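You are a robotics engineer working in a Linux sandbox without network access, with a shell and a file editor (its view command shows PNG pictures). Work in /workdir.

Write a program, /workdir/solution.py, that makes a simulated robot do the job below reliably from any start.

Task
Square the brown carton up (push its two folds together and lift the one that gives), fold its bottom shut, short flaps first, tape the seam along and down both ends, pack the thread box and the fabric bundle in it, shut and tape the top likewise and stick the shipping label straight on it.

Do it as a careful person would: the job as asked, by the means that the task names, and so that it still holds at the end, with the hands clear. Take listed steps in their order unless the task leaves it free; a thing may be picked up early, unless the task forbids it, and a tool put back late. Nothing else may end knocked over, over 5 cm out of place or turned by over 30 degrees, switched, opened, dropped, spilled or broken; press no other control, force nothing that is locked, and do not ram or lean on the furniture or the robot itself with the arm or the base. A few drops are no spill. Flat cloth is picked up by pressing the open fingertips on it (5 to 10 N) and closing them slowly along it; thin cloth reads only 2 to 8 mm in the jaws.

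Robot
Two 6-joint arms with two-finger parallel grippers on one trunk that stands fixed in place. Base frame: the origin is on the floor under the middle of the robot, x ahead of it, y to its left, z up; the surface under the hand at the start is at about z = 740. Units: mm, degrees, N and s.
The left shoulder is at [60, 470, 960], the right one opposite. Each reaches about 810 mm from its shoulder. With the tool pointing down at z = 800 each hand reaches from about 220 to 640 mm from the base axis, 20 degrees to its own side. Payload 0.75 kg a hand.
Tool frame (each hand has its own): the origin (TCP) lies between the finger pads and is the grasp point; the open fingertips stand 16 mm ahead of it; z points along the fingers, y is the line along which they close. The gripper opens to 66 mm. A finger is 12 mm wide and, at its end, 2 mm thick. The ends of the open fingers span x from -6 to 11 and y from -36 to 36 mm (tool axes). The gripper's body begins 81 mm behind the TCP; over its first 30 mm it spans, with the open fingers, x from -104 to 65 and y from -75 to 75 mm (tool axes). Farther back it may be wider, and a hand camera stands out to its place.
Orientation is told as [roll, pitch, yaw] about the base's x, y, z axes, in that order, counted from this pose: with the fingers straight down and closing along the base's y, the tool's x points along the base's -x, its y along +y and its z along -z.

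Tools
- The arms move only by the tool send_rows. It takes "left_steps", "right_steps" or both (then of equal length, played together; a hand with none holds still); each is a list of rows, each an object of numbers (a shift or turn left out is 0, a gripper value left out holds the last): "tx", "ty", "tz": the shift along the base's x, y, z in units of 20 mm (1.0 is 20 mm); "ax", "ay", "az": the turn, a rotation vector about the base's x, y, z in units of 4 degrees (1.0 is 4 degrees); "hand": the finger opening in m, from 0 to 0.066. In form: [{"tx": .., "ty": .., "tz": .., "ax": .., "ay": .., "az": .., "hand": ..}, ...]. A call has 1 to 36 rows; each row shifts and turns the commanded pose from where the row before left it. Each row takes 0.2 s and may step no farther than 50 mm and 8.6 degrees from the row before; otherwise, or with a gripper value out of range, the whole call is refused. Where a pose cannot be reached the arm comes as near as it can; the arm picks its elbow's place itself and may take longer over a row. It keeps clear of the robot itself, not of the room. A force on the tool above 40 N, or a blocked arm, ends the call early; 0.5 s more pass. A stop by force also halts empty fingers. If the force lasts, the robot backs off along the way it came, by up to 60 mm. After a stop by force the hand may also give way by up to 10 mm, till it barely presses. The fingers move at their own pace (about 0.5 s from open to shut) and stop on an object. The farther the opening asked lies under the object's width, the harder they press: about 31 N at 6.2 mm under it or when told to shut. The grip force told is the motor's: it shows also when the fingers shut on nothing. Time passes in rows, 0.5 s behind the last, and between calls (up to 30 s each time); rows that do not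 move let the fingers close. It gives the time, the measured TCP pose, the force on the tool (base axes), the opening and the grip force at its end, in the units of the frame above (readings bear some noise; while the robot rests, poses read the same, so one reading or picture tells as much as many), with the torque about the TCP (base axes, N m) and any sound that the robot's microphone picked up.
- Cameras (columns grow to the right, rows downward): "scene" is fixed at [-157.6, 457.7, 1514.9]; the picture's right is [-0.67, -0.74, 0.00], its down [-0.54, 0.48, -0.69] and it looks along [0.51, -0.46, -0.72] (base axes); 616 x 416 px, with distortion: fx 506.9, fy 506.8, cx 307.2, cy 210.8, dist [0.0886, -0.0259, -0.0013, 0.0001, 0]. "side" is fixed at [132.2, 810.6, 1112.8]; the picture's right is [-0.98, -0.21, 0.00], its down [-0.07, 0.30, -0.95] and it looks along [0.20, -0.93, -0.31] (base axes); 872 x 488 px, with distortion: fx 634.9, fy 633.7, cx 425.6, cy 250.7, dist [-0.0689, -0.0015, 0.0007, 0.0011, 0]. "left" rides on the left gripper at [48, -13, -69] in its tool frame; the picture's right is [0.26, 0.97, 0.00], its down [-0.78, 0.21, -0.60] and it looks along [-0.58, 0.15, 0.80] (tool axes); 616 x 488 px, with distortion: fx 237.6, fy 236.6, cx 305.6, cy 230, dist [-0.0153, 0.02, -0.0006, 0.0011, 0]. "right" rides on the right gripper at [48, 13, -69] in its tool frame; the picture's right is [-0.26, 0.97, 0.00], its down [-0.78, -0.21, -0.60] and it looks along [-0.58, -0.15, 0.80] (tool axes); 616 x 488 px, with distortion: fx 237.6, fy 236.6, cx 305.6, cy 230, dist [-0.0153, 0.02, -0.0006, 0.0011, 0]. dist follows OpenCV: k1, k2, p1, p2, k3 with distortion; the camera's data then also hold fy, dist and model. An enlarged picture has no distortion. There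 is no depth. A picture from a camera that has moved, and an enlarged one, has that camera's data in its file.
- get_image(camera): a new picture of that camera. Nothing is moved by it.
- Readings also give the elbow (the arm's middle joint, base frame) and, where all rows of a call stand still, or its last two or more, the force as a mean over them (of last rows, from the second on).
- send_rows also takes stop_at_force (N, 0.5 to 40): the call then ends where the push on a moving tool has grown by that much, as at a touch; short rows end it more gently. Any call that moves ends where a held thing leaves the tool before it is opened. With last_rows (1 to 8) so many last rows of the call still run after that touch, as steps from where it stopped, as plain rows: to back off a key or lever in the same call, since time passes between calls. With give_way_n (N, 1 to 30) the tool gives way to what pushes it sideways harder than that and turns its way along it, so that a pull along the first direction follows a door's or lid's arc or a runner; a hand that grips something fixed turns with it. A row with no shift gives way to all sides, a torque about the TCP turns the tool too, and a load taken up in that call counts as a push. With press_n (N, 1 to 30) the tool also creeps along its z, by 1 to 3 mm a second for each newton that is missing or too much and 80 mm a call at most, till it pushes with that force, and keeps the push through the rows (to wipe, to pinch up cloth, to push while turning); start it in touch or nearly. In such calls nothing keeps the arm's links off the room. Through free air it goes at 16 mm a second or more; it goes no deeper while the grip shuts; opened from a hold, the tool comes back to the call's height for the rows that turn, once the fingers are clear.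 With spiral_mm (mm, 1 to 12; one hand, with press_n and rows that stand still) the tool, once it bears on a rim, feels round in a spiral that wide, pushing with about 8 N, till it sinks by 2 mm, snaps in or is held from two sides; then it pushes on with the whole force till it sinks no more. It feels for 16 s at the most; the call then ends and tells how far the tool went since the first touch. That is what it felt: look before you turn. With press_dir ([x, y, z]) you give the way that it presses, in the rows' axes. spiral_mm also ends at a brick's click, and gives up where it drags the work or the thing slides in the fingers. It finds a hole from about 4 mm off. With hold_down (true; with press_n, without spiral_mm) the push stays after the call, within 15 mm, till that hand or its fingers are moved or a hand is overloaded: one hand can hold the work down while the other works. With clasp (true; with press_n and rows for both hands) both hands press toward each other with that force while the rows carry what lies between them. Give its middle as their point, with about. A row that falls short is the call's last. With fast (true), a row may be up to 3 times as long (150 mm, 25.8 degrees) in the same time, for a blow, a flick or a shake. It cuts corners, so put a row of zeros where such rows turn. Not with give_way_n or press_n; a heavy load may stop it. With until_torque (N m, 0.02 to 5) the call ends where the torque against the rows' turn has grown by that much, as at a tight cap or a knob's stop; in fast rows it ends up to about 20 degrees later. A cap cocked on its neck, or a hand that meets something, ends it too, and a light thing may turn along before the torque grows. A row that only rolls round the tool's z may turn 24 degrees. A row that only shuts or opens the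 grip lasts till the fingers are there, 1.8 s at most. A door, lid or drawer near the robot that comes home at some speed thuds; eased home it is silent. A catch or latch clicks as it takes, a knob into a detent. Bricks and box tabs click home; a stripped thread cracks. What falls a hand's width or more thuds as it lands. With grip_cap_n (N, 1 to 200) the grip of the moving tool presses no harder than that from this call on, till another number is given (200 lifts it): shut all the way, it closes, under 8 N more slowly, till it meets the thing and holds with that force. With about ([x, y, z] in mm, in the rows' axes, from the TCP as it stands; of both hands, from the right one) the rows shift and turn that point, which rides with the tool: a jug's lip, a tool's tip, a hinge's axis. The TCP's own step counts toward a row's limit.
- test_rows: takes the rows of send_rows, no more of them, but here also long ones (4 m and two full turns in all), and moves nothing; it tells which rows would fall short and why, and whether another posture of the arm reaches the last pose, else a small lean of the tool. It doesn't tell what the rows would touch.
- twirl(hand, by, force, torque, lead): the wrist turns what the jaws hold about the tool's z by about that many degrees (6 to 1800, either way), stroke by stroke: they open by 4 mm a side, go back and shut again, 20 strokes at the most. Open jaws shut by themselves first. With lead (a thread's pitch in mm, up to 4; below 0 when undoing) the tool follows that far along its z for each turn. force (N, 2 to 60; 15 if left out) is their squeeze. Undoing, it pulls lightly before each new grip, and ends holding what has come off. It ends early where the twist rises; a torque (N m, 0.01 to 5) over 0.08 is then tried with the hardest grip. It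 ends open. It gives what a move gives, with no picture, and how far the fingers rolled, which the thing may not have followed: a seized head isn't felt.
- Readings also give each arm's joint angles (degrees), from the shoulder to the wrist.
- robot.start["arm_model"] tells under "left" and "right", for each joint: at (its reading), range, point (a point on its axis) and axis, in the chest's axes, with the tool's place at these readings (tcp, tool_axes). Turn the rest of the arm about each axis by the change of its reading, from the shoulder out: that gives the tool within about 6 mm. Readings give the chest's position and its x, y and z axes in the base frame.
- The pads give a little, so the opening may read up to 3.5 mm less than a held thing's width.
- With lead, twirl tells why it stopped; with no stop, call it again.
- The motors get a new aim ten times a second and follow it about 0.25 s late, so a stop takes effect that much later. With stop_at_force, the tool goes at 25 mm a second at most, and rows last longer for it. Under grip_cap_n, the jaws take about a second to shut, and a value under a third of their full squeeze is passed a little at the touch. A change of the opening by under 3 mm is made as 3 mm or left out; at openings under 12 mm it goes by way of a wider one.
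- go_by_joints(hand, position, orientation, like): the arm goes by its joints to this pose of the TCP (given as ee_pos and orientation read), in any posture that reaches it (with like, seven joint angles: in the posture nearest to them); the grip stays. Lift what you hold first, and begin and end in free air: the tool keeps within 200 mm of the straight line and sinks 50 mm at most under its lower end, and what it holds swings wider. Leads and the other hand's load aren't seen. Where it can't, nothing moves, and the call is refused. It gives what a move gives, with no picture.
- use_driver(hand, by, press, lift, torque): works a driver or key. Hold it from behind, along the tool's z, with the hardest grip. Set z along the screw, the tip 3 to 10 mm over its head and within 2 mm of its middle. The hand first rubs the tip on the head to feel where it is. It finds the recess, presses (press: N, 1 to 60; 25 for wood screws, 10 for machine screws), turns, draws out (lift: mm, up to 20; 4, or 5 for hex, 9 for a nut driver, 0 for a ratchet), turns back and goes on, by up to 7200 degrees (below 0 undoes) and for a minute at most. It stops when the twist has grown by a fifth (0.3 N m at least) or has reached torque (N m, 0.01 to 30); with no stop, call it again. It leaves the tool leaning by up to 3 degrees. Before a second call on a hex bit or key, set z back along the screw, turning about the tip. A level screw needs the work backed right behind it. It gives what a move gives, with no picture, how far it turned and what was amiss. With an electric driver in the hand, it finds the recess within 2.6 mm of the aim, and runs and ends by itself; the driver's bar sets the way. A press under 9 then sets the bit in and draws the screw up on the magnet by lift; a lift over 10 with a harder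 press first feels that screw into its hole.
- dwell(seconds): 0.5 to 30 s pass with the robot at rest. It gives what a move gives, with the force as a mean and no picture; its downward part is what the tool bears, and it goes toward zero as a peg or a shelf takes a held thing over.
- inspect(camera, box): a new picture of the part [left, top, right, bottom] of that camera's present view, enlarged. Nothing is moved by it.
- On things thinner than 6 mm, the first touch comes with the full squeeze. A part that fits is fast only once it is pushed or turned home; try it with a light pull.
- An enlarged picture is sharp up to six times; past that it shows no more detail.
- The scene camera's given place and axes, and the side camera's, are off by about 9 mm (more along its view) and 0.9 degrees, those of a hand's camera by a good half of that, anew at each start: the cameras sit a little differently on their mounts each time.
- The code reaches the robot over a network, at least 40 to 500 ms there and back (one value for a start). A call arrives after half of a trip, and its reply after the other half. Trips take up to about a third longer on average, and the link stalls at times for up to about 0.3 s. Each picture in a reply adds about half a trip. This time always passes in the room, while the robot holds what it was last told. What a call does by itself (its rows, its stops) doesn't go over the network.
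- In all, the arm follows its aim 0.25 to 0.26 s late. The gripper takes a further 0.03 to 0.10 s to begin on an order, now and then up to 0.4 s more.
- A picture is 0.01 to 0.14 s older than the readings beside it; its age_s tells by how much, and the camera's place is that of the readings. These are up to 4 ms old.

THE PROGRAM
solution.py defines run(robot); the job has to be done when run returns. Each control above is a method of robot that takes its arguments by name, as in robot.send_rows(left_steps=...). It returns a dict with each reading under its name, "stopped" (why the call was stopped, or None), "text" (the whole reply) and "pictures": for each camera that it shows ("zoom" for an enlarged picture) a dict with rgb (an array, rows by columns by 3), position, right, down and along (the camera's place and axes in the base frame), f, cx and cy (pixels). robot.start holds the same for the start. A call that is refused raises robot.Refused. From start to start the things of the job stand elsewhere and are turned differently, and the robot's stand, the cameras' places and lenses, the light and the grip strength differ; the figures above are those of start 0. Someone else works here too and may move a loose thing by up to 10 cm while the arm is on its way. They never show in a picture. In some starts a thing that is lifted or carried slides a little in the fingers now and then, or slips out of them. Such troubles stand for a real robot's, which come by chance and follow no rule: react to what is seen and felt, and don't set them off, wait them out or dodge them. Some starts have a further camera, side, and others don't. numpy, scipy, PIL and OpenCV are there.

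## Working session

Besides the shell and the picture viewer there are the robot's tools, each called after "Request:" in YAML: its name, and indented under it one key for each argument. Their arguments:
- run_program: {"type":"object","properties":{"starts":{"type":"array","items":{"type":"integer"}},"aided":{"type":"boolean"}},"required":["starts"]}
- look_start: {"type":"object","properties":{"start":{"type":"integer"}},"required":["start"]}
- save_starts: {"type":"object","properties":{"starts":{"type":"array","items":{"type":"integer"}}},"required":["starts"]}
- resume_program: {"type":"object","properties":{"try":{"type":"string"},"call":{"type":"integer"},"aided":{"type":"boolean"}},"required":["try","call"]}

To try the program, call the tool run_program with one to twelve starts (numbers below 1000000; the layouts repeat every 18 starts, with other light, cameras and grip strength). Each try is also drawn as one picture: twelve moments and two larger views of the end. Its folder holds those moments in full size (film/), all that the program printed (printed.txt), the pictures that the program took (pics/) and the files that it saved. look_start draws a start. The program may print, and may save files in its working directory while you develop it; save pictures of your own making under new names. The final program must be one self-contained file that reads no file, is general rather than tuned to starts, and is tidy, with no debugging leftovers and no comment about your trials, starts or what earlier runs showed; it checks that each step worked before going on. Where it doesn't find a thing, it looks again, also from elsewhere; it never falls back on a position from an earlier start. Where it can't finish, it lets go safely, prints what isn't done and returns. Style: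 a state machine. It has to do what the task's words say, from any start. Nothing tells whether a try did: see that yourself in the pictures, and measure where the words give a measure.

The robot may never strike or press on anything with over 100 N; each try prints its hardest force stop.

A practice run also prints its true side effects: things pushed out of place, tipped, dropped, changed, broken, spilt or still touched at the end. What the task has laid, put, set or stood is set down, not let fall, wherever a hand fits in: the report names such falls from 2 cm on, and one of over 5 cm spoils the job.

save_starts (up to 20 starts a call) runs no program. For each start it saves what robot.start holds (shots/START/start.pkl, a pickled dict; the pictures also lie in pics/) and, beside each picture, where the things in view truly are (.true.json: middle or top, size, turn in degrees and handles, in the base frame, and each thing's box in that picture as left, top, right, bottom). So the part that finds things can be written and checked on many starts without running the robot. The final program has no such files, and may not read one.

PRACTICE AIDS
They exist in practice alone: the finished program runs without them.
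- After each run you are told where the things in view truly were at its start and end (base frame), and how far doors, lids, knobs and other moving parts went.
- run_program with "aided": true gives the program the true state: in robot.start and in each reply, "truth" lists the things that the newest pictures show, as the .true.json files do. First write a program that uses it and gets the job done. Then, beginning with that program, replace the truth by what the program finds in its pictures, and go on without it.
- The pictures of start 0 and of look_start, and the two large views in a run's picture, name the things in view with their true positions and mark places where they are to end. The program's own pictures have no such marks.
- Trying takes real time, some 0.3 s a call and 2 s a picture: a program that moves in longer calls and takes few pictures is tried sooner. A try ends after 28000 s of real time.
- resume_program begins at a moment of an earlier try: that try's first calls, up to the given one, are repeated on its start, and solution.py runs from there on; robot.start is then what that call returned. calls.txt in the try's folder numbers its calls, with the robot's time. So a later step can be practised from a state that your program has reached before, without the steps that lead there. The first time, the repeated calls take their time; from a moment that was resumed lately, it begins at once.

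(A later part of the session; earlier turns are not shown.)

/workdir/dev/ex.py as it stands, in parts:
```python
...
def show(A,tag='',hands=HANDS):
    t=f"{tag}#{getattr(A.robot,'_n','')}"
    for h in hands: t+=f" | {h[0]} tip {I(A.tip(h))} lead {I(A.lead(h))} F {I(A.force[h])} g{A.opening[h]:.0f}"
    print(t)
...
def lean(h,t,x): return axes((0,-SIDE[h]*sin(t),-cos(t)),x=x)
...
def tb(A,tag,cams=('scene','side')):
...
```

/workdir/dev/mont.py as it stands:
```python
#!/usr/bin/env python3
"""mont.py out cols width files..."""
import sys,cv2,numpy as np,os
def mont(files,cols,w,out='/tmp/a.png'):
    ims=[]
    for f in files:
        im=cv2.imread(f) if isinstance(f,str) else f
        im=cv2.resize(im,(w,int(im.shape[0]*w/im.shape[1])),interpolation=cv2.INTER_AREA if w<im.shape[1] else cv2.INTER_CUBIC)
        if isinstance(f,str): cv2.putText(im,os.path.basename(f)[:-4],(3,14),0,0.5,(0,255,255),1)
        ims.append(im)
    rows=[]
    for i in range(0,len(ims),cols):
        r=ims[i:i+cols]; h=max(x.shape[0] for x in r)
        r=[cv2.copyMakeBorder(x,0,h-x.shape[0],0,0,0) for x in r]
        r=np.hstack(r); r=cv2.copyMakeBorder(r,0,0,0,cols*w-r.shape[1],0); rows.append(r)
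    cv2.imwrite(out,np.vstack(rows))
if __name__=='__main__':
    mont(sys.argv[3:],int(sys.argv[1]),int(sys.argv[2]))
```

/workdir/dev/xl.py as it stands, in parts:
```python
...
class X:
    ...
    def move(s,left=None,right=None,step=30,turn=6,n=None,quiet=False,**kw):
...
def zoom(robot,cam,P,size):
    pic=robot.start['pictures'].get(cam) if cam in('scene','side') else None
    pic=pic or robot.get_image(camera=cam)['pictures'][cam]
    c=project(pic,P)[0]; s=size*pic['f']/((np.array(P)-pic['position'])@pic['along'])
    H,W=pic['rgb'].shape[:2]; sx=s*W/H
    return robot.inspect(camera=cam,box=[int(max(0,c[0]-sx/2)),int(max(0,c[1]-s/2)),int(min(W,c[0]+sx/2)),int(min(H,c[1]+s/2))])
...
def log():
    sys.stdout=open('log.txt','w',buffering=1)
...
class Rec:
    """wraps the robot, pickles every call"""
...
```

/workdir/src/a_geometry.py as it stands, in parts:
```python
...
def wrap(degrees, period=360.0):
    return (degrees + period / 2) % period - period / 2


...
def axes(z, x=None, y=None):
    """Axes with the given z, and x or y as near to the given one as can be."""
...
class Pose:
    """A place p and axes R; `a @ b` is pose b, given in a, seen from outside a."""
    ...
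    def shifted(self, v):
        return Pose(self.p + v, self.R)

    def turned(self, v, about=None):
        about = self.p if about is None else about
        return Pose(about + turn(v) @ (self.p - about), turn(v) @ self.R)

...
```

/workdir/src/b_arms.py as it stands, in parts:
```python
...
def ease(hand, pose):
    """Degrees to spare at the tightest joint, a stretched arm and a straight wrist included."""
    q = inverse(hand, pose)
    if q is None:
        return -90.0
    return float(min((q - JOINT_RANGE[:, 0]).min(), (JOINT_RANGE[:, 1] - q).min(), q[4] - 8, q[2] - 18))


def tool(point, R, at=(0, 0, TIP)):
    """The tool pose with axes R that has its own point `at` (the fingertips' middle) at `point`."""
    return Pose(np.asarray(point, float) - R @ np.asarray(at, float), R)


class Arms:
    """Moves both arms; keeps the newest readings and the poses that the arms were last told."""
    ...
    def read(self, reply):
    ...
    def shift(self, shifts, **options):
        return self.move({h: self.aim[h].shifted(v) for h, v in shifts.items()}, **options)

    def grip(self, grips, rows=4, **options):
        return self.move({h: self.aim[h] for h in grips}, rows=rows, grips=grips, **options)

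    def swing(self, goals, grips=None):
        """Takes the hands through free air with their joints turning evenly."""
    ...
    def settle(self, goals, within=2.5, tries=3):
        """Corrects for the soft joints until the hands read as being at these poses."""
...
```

```bash
cd /workdir; cat runs/032*/log.txt; python3 dev/mont.py 3 600 $(ls runs/032_start0/pics/*zoom.png | tail -1)
```

```text
   T start c 338 -10 866 x -3 100 0 z 0 0 -100 kw=93 lbf=78 lw=87 rbf=80 rw=87
ease [[40, 37, 42, 44, 37, 31, 28, 28, 31, 37, 44, 42], [15, 11, 24, 37, 52, 55, 55, 56, 53, 49, 43, 43]]
before#7 | l tip 410 18 1017 lead -4 2 11 F 6 -5 -3 g66 | r tip 264 -33 1012 lead 1 -1 -8 F -3 -6 -3 g66
pinched#13 | l tip 421 18 960 lead 3 0 -10 F -13 10 1 g2 | r tip 254 -33 953 lead -1 2 4 F 2 4 -1 g3
   T  c 339 -12 867 x 0 100 0 z 0 0 -100 kbf=-7 kw=91 fbf=-12 lbf=78 lw=89 rbf=80 rw=89
carried#15 | l tip 392 53 963 lead 2 3 -17 F 0 -2 6 g2 | r tip 437 -114 967 lead 2 -2 -13 F 2 4 4 g2
   T stood c 421 -20 866 x -100 0 0 z 0 0 -100 kw=93 fbf=-6 lbf=78 lw=87 rbf=79 rw=87
fold 20#25 | l tip 422 47 987 lead 0 -4 -19 F -10 13 5 g51 | r tip 423 -90 977 lead -1 6 -9 F -9 -10 0 g50
   T  c 449 -18 866 x -100 2 0 z 0 0 -100 kbf=14 ktf=-2 kw=90 fbf=11 ftf=2 lbf=78 lw=90 rbf=80 rw=90
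  !! 27 ['stopped in row 5 (left hand): the force on the tool passed its limit at 40 N (the readings']
fold 40#27 | l tip 432 44 988 lead 0 0 0 F 1 1 2 g51 | r tip 438 -93 968 lead 0 0 0 F 4 0 2 g50
   T  c 458 -20 866 x -100 3 0 z 0 0 -100 kbf=15 ktf=-2 kw=90 fbf=12 ftf=3 lbf=78 lw=90 rbf=80 rw=90
```

View /tmp/a.png

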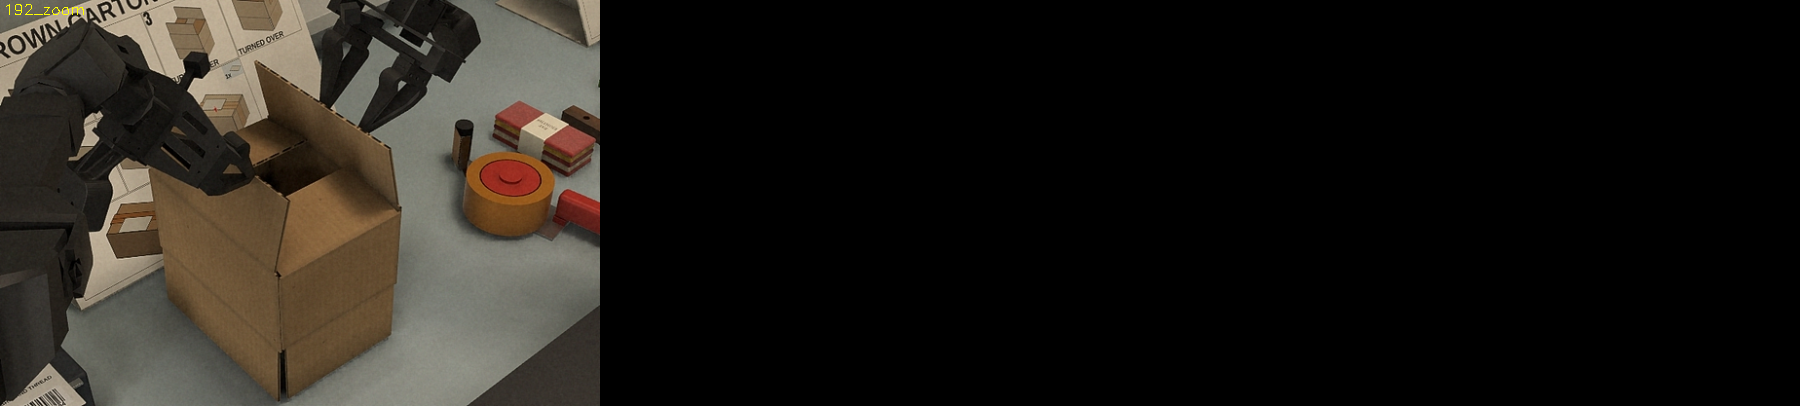

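```bash
cd /workdir
cat > solution.py <<'E'
exec(open('/workdir/dev/ex.py').read())
def run(robot):
    log(); robot=Rec(robot); A=Arms(robot)
    T=tb(A,'start'); c=T['B'].p; B=Pose(c+(0,0,50.5),rz(wrap(T['B'].yaw,180)))
    A.shift({h:(0,SIDE[h]*20,30) for h in HANDS})
    def gap(z): return B@tool((0,12,z),lean('right',15,-EY))
    def Lr(out): return rx(-out)@axes((sin(45),0,-cos(45)),x=(1,0,0))
    def fb(a,r=55,out=25): return B@tool((-55,75-r*sin(a)+4.5*cos(a),r*cos(a)+4.5*sin(a)),Lr(out))
    def fa(a,r=55): return B@tool((35,-(75-r*sin(a)+3.5*cos(a)),r*cos(a)+3.5*sin(a)),lean('right',35,-EY),(-5,0,TIP))
    print([int(ease('right',p)) for p in(gap(110),gap(-15),fa(0),fa(90))],[int(ease('left',p)) for p in(fb(0),fb(90),fb(90,out=0))])
    g={'right':gap(115),'left':fb(0).shifted((0,35,60))}; A.swing(g,grips={'right':20,'left':0})
    g={'right':gap(40),'left':fb(0).shifted((0,25,0))}; A.move(g,step=15); A.settle(g); show(A,'above')
    A.shift({'right':(0,0,-42)},step=8); show(A,'in gap'); A.grip({'right':62},rows=6); show(A,'spread'); tb(A,'',('scene',))
    A.shift({'right':(0,0,-16)},step=5); show(A,'down'); tb(A,'',('scene',)); zoom(robot,'scene',c+(0,0,70),350)
    if not A.move({'left':[fb(a) for a in range(0,51,10)]},step=6): return
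    show(A,'B 50'); T=tb(A,'',('scene',)); zoom(robot,'scene',c+(0,0,70),350)
    if T['brown carton back bottom flap']['now']<30: return
    A.grip({'right':20},rows=3); A.shift({'right':(0,-25,130)}); tb(A,'out',('scene',))
    A.move({'left':[fb(a).shifted((0,0,-4)) for a in range(60,91,10)]+[fb(90).shifted((0,0,-14))]},step=6); show(A,'B 90'); tb(A,'',('scene',))
    A.move({'right':[fa(0).shifted((0,-30,60)),fa(0).shifted((0,-25,0))]},grips={'right':40})
    if not A.move({'right':[fa(a).shifted((0,0,-4)) for a in range(0,91,10)]+[fa(90).shifted((0,0,-14))]},step=8): return
    show(A,'A 90'); tb(A,'',('scene',))
    hold=B@tool((-70,0,3.5),Lr(0),(-4,0,TIP))
    A.shift({'left':(0,0,20)},step=8); A.move({'left':hold.shifted((0,0,8))},grips={'left':66},step=6,spin=3); A.shift({'left':(0,0,-26)},step=8)
    A.shift({'right':(0,-30,60)}); show(A,'held'); tb(A,''); zoom(robot,'scene',c+(0,0,70),350)
E
```

```text
(no output)
```

Request:
resume_program:
  try: "032_start0"
  call: 144
  aided: true

```text
start 0: the program ran to its end; ended at 280 s after 18 calls; force stops 0; side effects: mo carton back bottom is still touched; mo carton left bottom is still touched; mo carton right bottom is still touched; picture: runs/033_start0/film.png
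truly, at the start (base frame, mm): brown carton middle [345.0, 10.0, 742.0], turned -90.0 degrees; thread box middle [261.0, 295.0, 762.0], turned -78.0 degrees; brown carton inside top [300.0, 10.0, 818.0], turned -90.0 degrees; fabric bundle middle [465.0, -490.0, 759.0], turned 2.0 degrees; shipping label middle [485.0, 275.0, 815.0], turned -90.0 degrees; label feeder middle [511.0, 275.0, 777.0], turned -90.0 degrees; brown carton back wall middle [345.0, -140.0, 751.0], turned to 178.0 degrees (shut 90.0, open 0.0); brown carton back bottom flap middle [256.0, -140.0, 751.0], turned to 0.0 degrees (shut 90.0, open 0.0); brown carton back top flap middle [434.0, -140.0, 751.0], turned to 0.0 degrees (shut 90.0, open 0.0); brown carton left top flap middle [430.0, 40.0, 748.0], turned to 0.0 degrees (shut 90.0, open 0.0); brown carton front bottom flap middle [256.0, 10.0, 742.0], turned to 0.0 degrees (shut 90.0, open 0.0); brown carton left wall middle [345.0, 40.0, 748.0], turned to 2.0 degrees (shut 90.0, open 0.0); brown carton front top flap middle [434.0, 10.0, 742.0], turned to 0.0 degrees (shut 90.0, open 0.0); brown carton left bottom flap middle [260.0, 40.0, 748.0], turned to 0.0 degrees (shut 90.0, open 0.0); red tape gun middle [374.0, -366.0, 769.0], turned 10.0 degrees; leaflet middle [704.0, -65.0, 873.0], turned -90.0 degrees
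truly, at the end (base frame, mm): brown carton middle [443.0, -107.0, 866.0], turned 7.0 degrees; thread box middle [261.0, 295.0, 762.0], turned -78.0 degrees; brown carton inside top [434.0, -31.0, 911.0], turned 7.0 degrees; fabric bundle middle [465.0, -490.0, 759.0], turned 2.0 degrees; shipping label middle [485.0, 275.0, 815.0], turned -90.0 degrees; brown carton back bottom flap middle [425.0, 39.0, 955.0], turned to 8.5 degrees (shut 90.0, open 0.0); brown carton right bottom flap middle [504.0, -23.0, 926.0], turned to 70.5 degrees (shut 90.0, open 0.0); brown carton left bottom flap middle [364.0, -40.0, 925.0], turned to 71.7 degrees (shut 90.0, open 0.0); brown carton front bottom flap middle [444.0, -111.0, 955.0], turned to -5.8 degrees (shut 90.0, open 0.0); brown carton back wall middle [424.0, 45.0, 866.0], turned to 90.0 degrees (shut 90.0, open 0.0); brown carton right wall middle [540.0, -18.0, 866.0], turned to 90.0 degrees (shut 90.0, open 0.0); brown carton left wall middle [328.0, -44.0, 866.0], turned to 90.0 degrees (shut 90.0, open 0.0); brown carton back top flap middle [424.0, 47.0, 778.0], turned to -3.2 degrees (shut 90.0, open 0.0); brown carton front top flap middle [443.0, -105.0, 778.0], turned to 3.7 degrees (shut 90.0, open 0.0); brown carton right top flap middle [540.0, -18.0, 781.0], turned to 0.0 degrees (shut 90.0, open 0.0); brown carton left top flap middle [328.0, -44.0, 781.0], turned to -0.0 degrees (shut 90.0, open 0.0)
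truly, parts that move: brown carton back wall turns from 90 (shut) to 0 (open) degrees: 178 at the start, 90 to 178 on the way, 90 at the end; brown carton back bottom flap turns from 90 (shut) to 0 (open) degrees: 0 at the start, -7.4 to 8.5 on the way, 8.5 at the end; brown carton back top flap turns from 90 (shut) to 0 (open) degrees: 0 at the start, -3.3 to 3.5 on the way, -3.2 at the end; brown carton left top flap turns from 90 (shut) to 0 (open) degrees: 0 at the start, 0 to 0 on the way, -0 at the end; brown carton front bottom flap turns from 90 (shut) to 0 (open) degrees: 0 at the start, -17.1 to 0 on the way, -5.8 at the end; brown carton left wall turns from 90 (shut) to 0 (open) degrees: 2 at the start, 2 to 90 on the way, 90 at the end; brown carton front top flap turns from 90 (shut) to 0 (open) degrees: 0 at the start, -1.1 to 3.7 on the way, 3.7 at the end; brown carton left bottom flap turns from 90 (shut) to 0 (open) degrees: 0 at the start, 0 to 78.5 on the way, 71.7 at the end
```

```bash
cd /workdir; cat runs/033*/log.txt; python3 dev/mont.py 3 500 $(ls runs/033_start0/pics/*zoom.png | tail -3)
```

```text
   T start c 421 -20 866 x -100 0 0 z 0 0 -100 kw=93 fbf=-6 lbf=78 lw=87 rbf=79 rw=87
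[-90, 27, 46, 37] [30, 30, 36]
  !! 4 ['right hand orow 25 (row 25: the arm is stretched; short by 3.0 mm and 2.0 degrees)']
above#7 | l tip 367 85 971 lead 1 -4 -16 F 1 0 5 g0 | r tip 421 -8 956 lead 1 0 27 F -2 -2 -8 g20
in gap#8 | l tip 367 86 970 lead 1 -4 -15 F 1 1 4 g0 | r tip 421 -8 920 lead 1 1 21 F 16 20 3 g20
spread#9 | l tip 366 86 969 lead 1 -4 -15 F 0 1 3 g0 | r tip 421 -8 934 lead 1 1 7 F 5 6 5 g61
   T  c 421 -19 866 x -100 -1 0 z 0 0 -100 ktf=2 kw=93 fbf=-6 lbf=67 lw=87 rbf=68 rw=87
down#11 | l tip 366 86 969 lead 1 -4 -14 F 0 1 3 g0 | r tip 422 -5 931 lead 1 -2 -6 F 11 13 14 g58
   T  c 421 -16 866 x -100 0 0 z 0 0 -100 ktf=3 kw=93 fbf=-6 lbf=71 lw=87 rbf=70 rw=87
B 50#15 | l tip 374 32 973 lead -8 -16 -17 F -5 25 7 g0 | r tip 435 -19 930 lead -12 12 -5 F 11 -2 14 g58
   T  c 434 -31 866 x -99 -12 0 z 0 0 -100 kbf=8 ktf=-3 kw=90 fbf=-6 ftf=4 lbf=72 lw=90 rbf=70 rw=90
```

View /tmp/a.png

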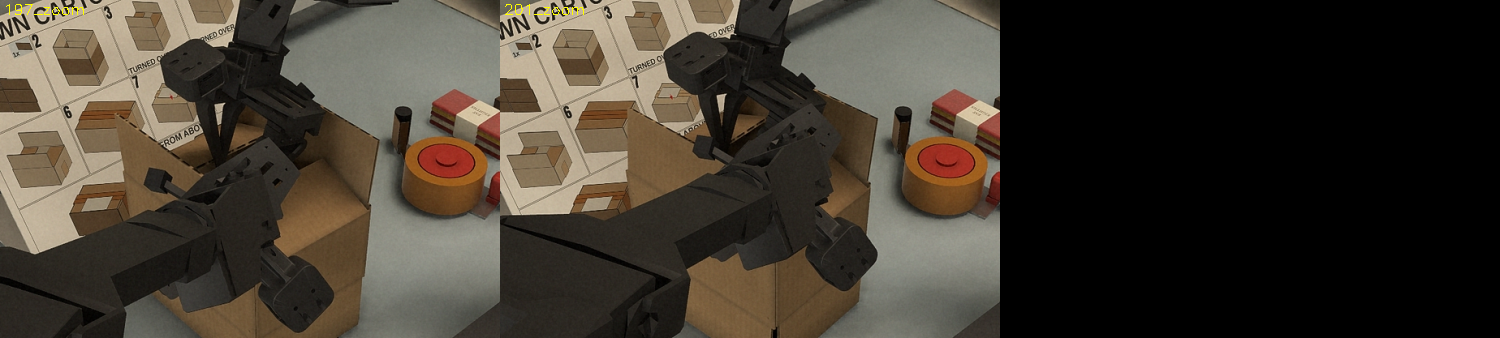

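```bash
cd /workdir; python3 - <<'E'
s=open('solution.py').read()
s=s.replace("""    T=tb(A,'start'); c=T['B'].p;""","""    T=tb(A,'start'); c=T['B'].p
    hinge=c+(0,-75,50.5); p=A.aim['right'].shifted((0,0,-8))
    A.move({'right':[p.turned((a,0,0),hinge) for a in range(5,66,5)]}); robot.dwell(seconds=1.5); show(A,'bent'); tb(A,'',('scene',))
    A.move({'right':[p.turned((a,0,0),hinge) for a in range(60,9,-10)]})
    A.grip({'left':50,'right':50}); A.shift({h:-50*A.at[h].R[:,2] for h in HANDS})
    T=tb(A,'free'); c=T['B'].p;""")
s=s.replace("lean('right',15,-EY)","lean('right',22,-EY)").replace("gap(110)","gap(95)").replace("gap(115)","gap(95).shifted((0,-25,0))")
s=s.replace("""A.shift({'right':(0,0,-42)},step=8); show(A,'in gap'); A.grip({'right':62},rows=6); show(A,'spread'); tb(A,'',('scene',))
    A.shift({'right':(0,0,-16)},step=5); show(A,'down')""","""A.shift({'right':(0,0,-40)},step=8); A.settle({'right':gap(0)},within=4); show(A,'in gap'); A.grip({'right':66},rows=8,grip_cap_n=7); show(A,'spread'); tb(A,'',('scene',))
    p=A.at['right'].shifted((0,0,-19)); A.shift({'right':(0,0,-22)},step=5); A.settle({'right':p},within=4); show(A,'down')""")
open('solution.py','w').write(s)
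E
```

```text
(no output)
```

Request:
resume_program:
  try: "032_start0"
  call: 142
  aided: true

```text
start 0: the program ran to its end; ended at 298 s after 29 calls; force stops 1, the hardest at 44 N; side effects: mo carton left bottom is still touched; picture: runs/034_start0/film.png
truly, at the start (base frame, mm): brown carton middle [345.0, 10.0, 742.0], turned -90.0 degrees; thread box middle [261.0, 295.0, 762.0], turned -78.0 degrees; brown carton inside top [300.0, 10.0, 818.0], turned -90.0 degrees; fabric bundle middle [465.0, -490.0, 759.0], turned 2.0 degrees; shipping label middle [485.0, 275.0, 815.0], turned -90.0 degrees; label feeder middle [511.0, 275.0, 777.0], turned -90.0 degrees; brown carton back wall middle [345.0, -140.0, 751.0], turned to 178.0 degrees (shut 90.0, open 0.0); brown carton back bottom flap middle [256.0, -140.0, 751.0], turned to 0.0 degrees (shut 90.0, open 0.0); brown carton back top flap middle [434.0, -140.0, 751.0], turned to 0.0 degrees (shut 90.0, open 0.0); brown carton left top flap middle [430.0, 40.0, 748.0], turned to 0.0 degrees (shut 90.0, open 0.0); brown carton front bottom flap middle [256.0, 10.0, 742.0], turned to 0.0 degrees (shut 90.0, open 0.0); brown carton left wall middle [345.0, 40.0, 748.0], turned to 2.0 degrees (shut 90.0, open 0.0); brown carton front top flap middle [434.0, 10.0, 742.0], turned to 0.0 degrees (shut 90.0, open 0.0); brown carton left bottom flap middle [260.0, 40.0, 748.0], turned to 0.0 degrees (shut 90.0, open 0.0); red tape gun middle [374.0, -366.0, 769.0], turned 10.0 degrees; leaflet middle [704.0, -65.0, 873.0], turned -90.0 degrees
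truly, at the end (base frame, mm): brown carton middle [434.0, -126.0, 866.0], turned 5.0 degrees; thread box middle [261.0, 295.0, 762.0], turned -78.0 degrees; brown carton inside top [428.0, -49.0, 911.0], turned 5.0 degrees; fabric bundle middle [465.0, -490.0, 759.0], turned 2.0 degrees; shipping label middle [485.0, 275.0, 815.0], turned -90.0 degrees; brown carton back bottom flap middle [426.0, 27.0, 955.0], turned to 0.9 degrees (shut 90.0, open 0.0); brown carton right bottom flap middle [503.0, -42.0, 931.0], turned to 61.9 degrees (shut 90.0, open 0.0); brown carton left bottom flap middle [357.0, -56.0, 931.0], turned to 62.0 degrees (shut 90.0, open 0.0); brown carton front bottom flap middle [436.0, -145.0, 950.0], turned to -30.9 degrees (shut 90.0, open 0.0); brown carton back wall middle [426.0, 28.0, 866.0], turned to 91.7 degrees (shut 90.0, open 0.0); brown carton right wall middle [536.0, -40.0, 866.0], turned to 88.3 degrees (shut 90.0, open 0.0); brown carton left wall middle [323.0, -57.0, 866.0], turned to 88.3 degrees (shut 90.0, open 0.0); brown carton back top flap middle [426.0, 29.0, 778.0], turned to -1.0 degrees (shut 90.0, open 0.0); brown carton front top flap middle [434.0, -125.0, 778.0], turned to 0.6 degrees (shut 90.0, open 0.0); brown carton right top flap middle [536.0, -40.0, 782.0], turned to 0.0 degrees (shut 90.0, open 0.0); brown carton left top flap middle [323.0, -57.0, 782.0], turned to -0.0 degrees (shut 90.0, open 0.0)
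truly, parts that move: brown carton back wall turns from 90 (shut) to 0 (open) degrees: 178 at the start, 91 to 178 on the way, 91.7 at the end; brown carton back bottom flap turns from 90 (shut) to 0 (open) degrees: 0 at the start, -7.4 to 3.1 on the way, 0.9 at the end; brown carton back top flap turns from 90 (shut) to 0 (open) degrees: 0 at the start, -1.9 to 8 on the way, -1 at the end; brown carton left top flap turns from 90 (shut) to 0 (open) degrees: 0 at the start, 0 to 0 on the way, -0 at the end; brown carton front bottom flap turns from 90 (shut) to 0 (open) degrees: 0 at the start, -75 to 0 on the way, -30.9 at the end; brown carton left wall turns from 90 (shut) to 0 (open) degrees: 2 at the start, 2 to 89 on the way, 88.3 at the end; brown carton front top flap turns from 90 (shut) to 0 (open) degrees: 0 at the start, -8.3 to 2.6 on the way, 0.6 at the end; brown carton left bottom flap turns from 90 (shut) to 0 (open) degrees: 0 at the start, 0 to 78.5 on the way, 62 at the end
```

```bash
cd /workdir; cat runs/034*/log.txt; python3 dev/mont.py 3 500 $(ls runs/034_start0/pics/*zoom.png | tail -3)
```

```text
   T start c 419 -32 874 x -100 3 -1 z 1 -7 -100 kbf=-4 kw=93 fbf=-17 lbf=78 lw=87 rbf=80 rw=87
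bent#4 | l tip 393 54 960 lead -1 0 3 F 0 -1 5 g2 | r tip 437 -141 931 lead -1 0 3 F 2 4 2 g3
   T  c 419 -30 868 x -100 4 0 z 0 -2 -100 kbf=-6 kw=93 fbf=-75 lbf=78 lw=87 rbf=80 rw=87
   T free c 417 -32 866 x -100 5 0 z 0 0 -100 kw=93 fbf=-31 lbf=78 lw=87 rbf=80 rw=87
[33, 35, 50, 40] [27, 28, 36]
above#16 | l tip 365 75 970 lead -1 -5 7 F -3 10 0 g0 | r tip 417 -21 952 lead -2 2 10 F 7 8 3 g20
in gap#19 | l tip 365 75 970 lead -1 -4 7 F -2 7 0 g0 | r tip 416 -22 913 lead 0 5 8 F -13 -12 -4 g20
spread#20 | l tip 366 74 971 lead -1 -3 6 F -1 4 1 g0 | r tip 418 -16 937 lead -1 0 -16 F -7 -5 13 g61
   T  c 417 -28 866 x -100 5 0 z 0 0 -100 ktf=3 kw=93 fbf=-31 ftf=-3 lbf=60 lw=87 rbf=60 rw=87
down#25 | l tip 366 74 971 lead -1 -3 6 F -2 3 1 g0 | r tip 418 -19 931 lead -2 -6 -41 F -12 -11 24 g55
   T  c 417 -30 866 x -100 4 0 z 0 0 -100 kw=93 fbf=-31 lbf=66 lw=87 rbf=65 rw=87
  !! 29 ['stopped in row 13 (right hand): the force on the tool passed its limit at 44 N (the readin']
```

View /tmp/a.png

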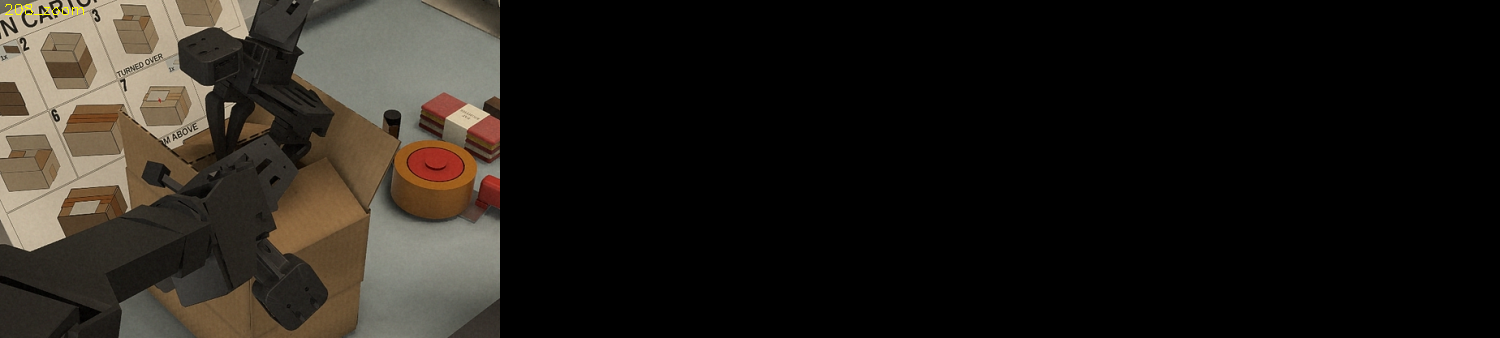

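```bash
cd /workdir; ls runs | tail -10; cat solution.py
```

```text
025_start0
026_start0
027_start0
028_start0
029_start0
030_start0
031_start0
032_start0
033_start0
034_start0
exec(open('/workdir/dev/ex.py').read())
def run(robot):
    log(); robot=Rec(robot); A=Arms(robot)
    T=tb(A,'start'); c=T['B'].p
    hinge=c+(0,-75,50.5); p=A.aim['right'].shifted((0,0,-8))
    A.move({'right':[p.turned((a,0,0),hinge) for a in range(5,66,5)]}); robot.dwell(seconds=1.5); show(A,'bent'); tb(A,'',('scene',))
    A.move({'right':[p.turned((a,0,0),hinge) for a in range(60,9,-10)]})
    A.grip({'left':50,'right':50}); A.shift({h:-50*A.at[h].R[:,2] for h in HANDS})
    T=tb(A,'free'); c=T['B'].p; B=Pose(c+(0,0,50.5),rz(wrap(T['B'].yaw,180)))
    A.shift({h:(0,SIDE[h]*20,30) for h in HANDS})
    def gap(z): return B@tool((0,12,z),lean('right',22,-EY))
    def Lr(out): return rx(-out)@axes((sin(45),0,-cos(45)),x=(1,0,0))
    def fb(a,r=55,out=25): return B@tool((-55,75-r*sin(a)+4.5*cos(a),r*cos(a)+4.5*sin(a)),Lr(out))
    def fa(a,r=55): return B@tool((35,-(75-r*sin(a)+3.5*cos(a)),r*cos(a)+3.5*sin(a)),lean('right',35,-EY),(-5,0,TIP))
    print([int(ease('right',p)) for p in(gap(95),gap(-15),fa(0),fa(90))],[int(ease('left',p)) for p in(fb(0),fb(90),fb(90,out=0))])
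    g={'right':gap(95).shifted((0,-25,0)),'left':fb(0).shifted((0,35,60))}; A.swing(g,grips={'right':20,'left':0})
    g={'right':gap(40),'left':fb(0).shifted((0,25,0))}; A.move(g,step=15); A.settle(g); show(A,'above')
    A.shift({'right':(0,0,-40)},step=8); A.settle({'right':gap(0)},within=4); show(A,'in gap'); A.grip({'right':66},rows=8,grip_cap_n=7); show(A,'spread'); tb(A,'',('scene',))
    p=A.at['right'].shifted((0,0,-19)); A.shift({'right':(0,0,-22)},step=5); A.settle({'right':p},within=4); show(A,'down'); tb(A,'',('scene',)); zoom(robot,'scene',c+(0,0,70),350)
    if not A.move({'left':[fb(a) for a in range(0,51,10)]},step=6): return
    show(A,'B 50'); T=tb(A,'',('scene',)); zoom(robot,'scene',c+(0,0,70),350)
    if T['brown carton back bottom flap']['now']<30: return
    A.grip({'right':20},rows=3); A.shift({'right':(0,-25,130)}); tb(A,'out',('scene',))
    A.move({'left':[fb(a).shifted((0,0,-4)) for a in range(60,91,10)]+[fb(90).shifted((0,0,-14))]},step=6); show(A,'B 90'); tb(A,'',('scene',))
    A.move({'right':[fa(0).shifted((0,-30,60)),fa(0).shifted((0,-25,0))]},grips={'right':40})
    if not A.move({'right':[fa(a).shifted((0,0,-4)) for a in range(0,91,10)]+[fa(90).shifted((0,0,-14))]},step=8): return
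    show(A,'A 90'); tb(A,'',('scene',))
    hold=B@tool((-70,0,3.5),Lr(0),(-4,0,TIP))
    A.shift({'left':(0,0,20)},step=8); A.move({'left':hold.shifted((0,0,8))},grips={'left':66},step=6,spin=3); A.shift({'left':(0,0,-26)},step=8)
    A.shift({'right':(0,-30,60)}); show(A,'held'); tb(A,''); zoom(robot,'scene',c+(0,0,70),350)
```

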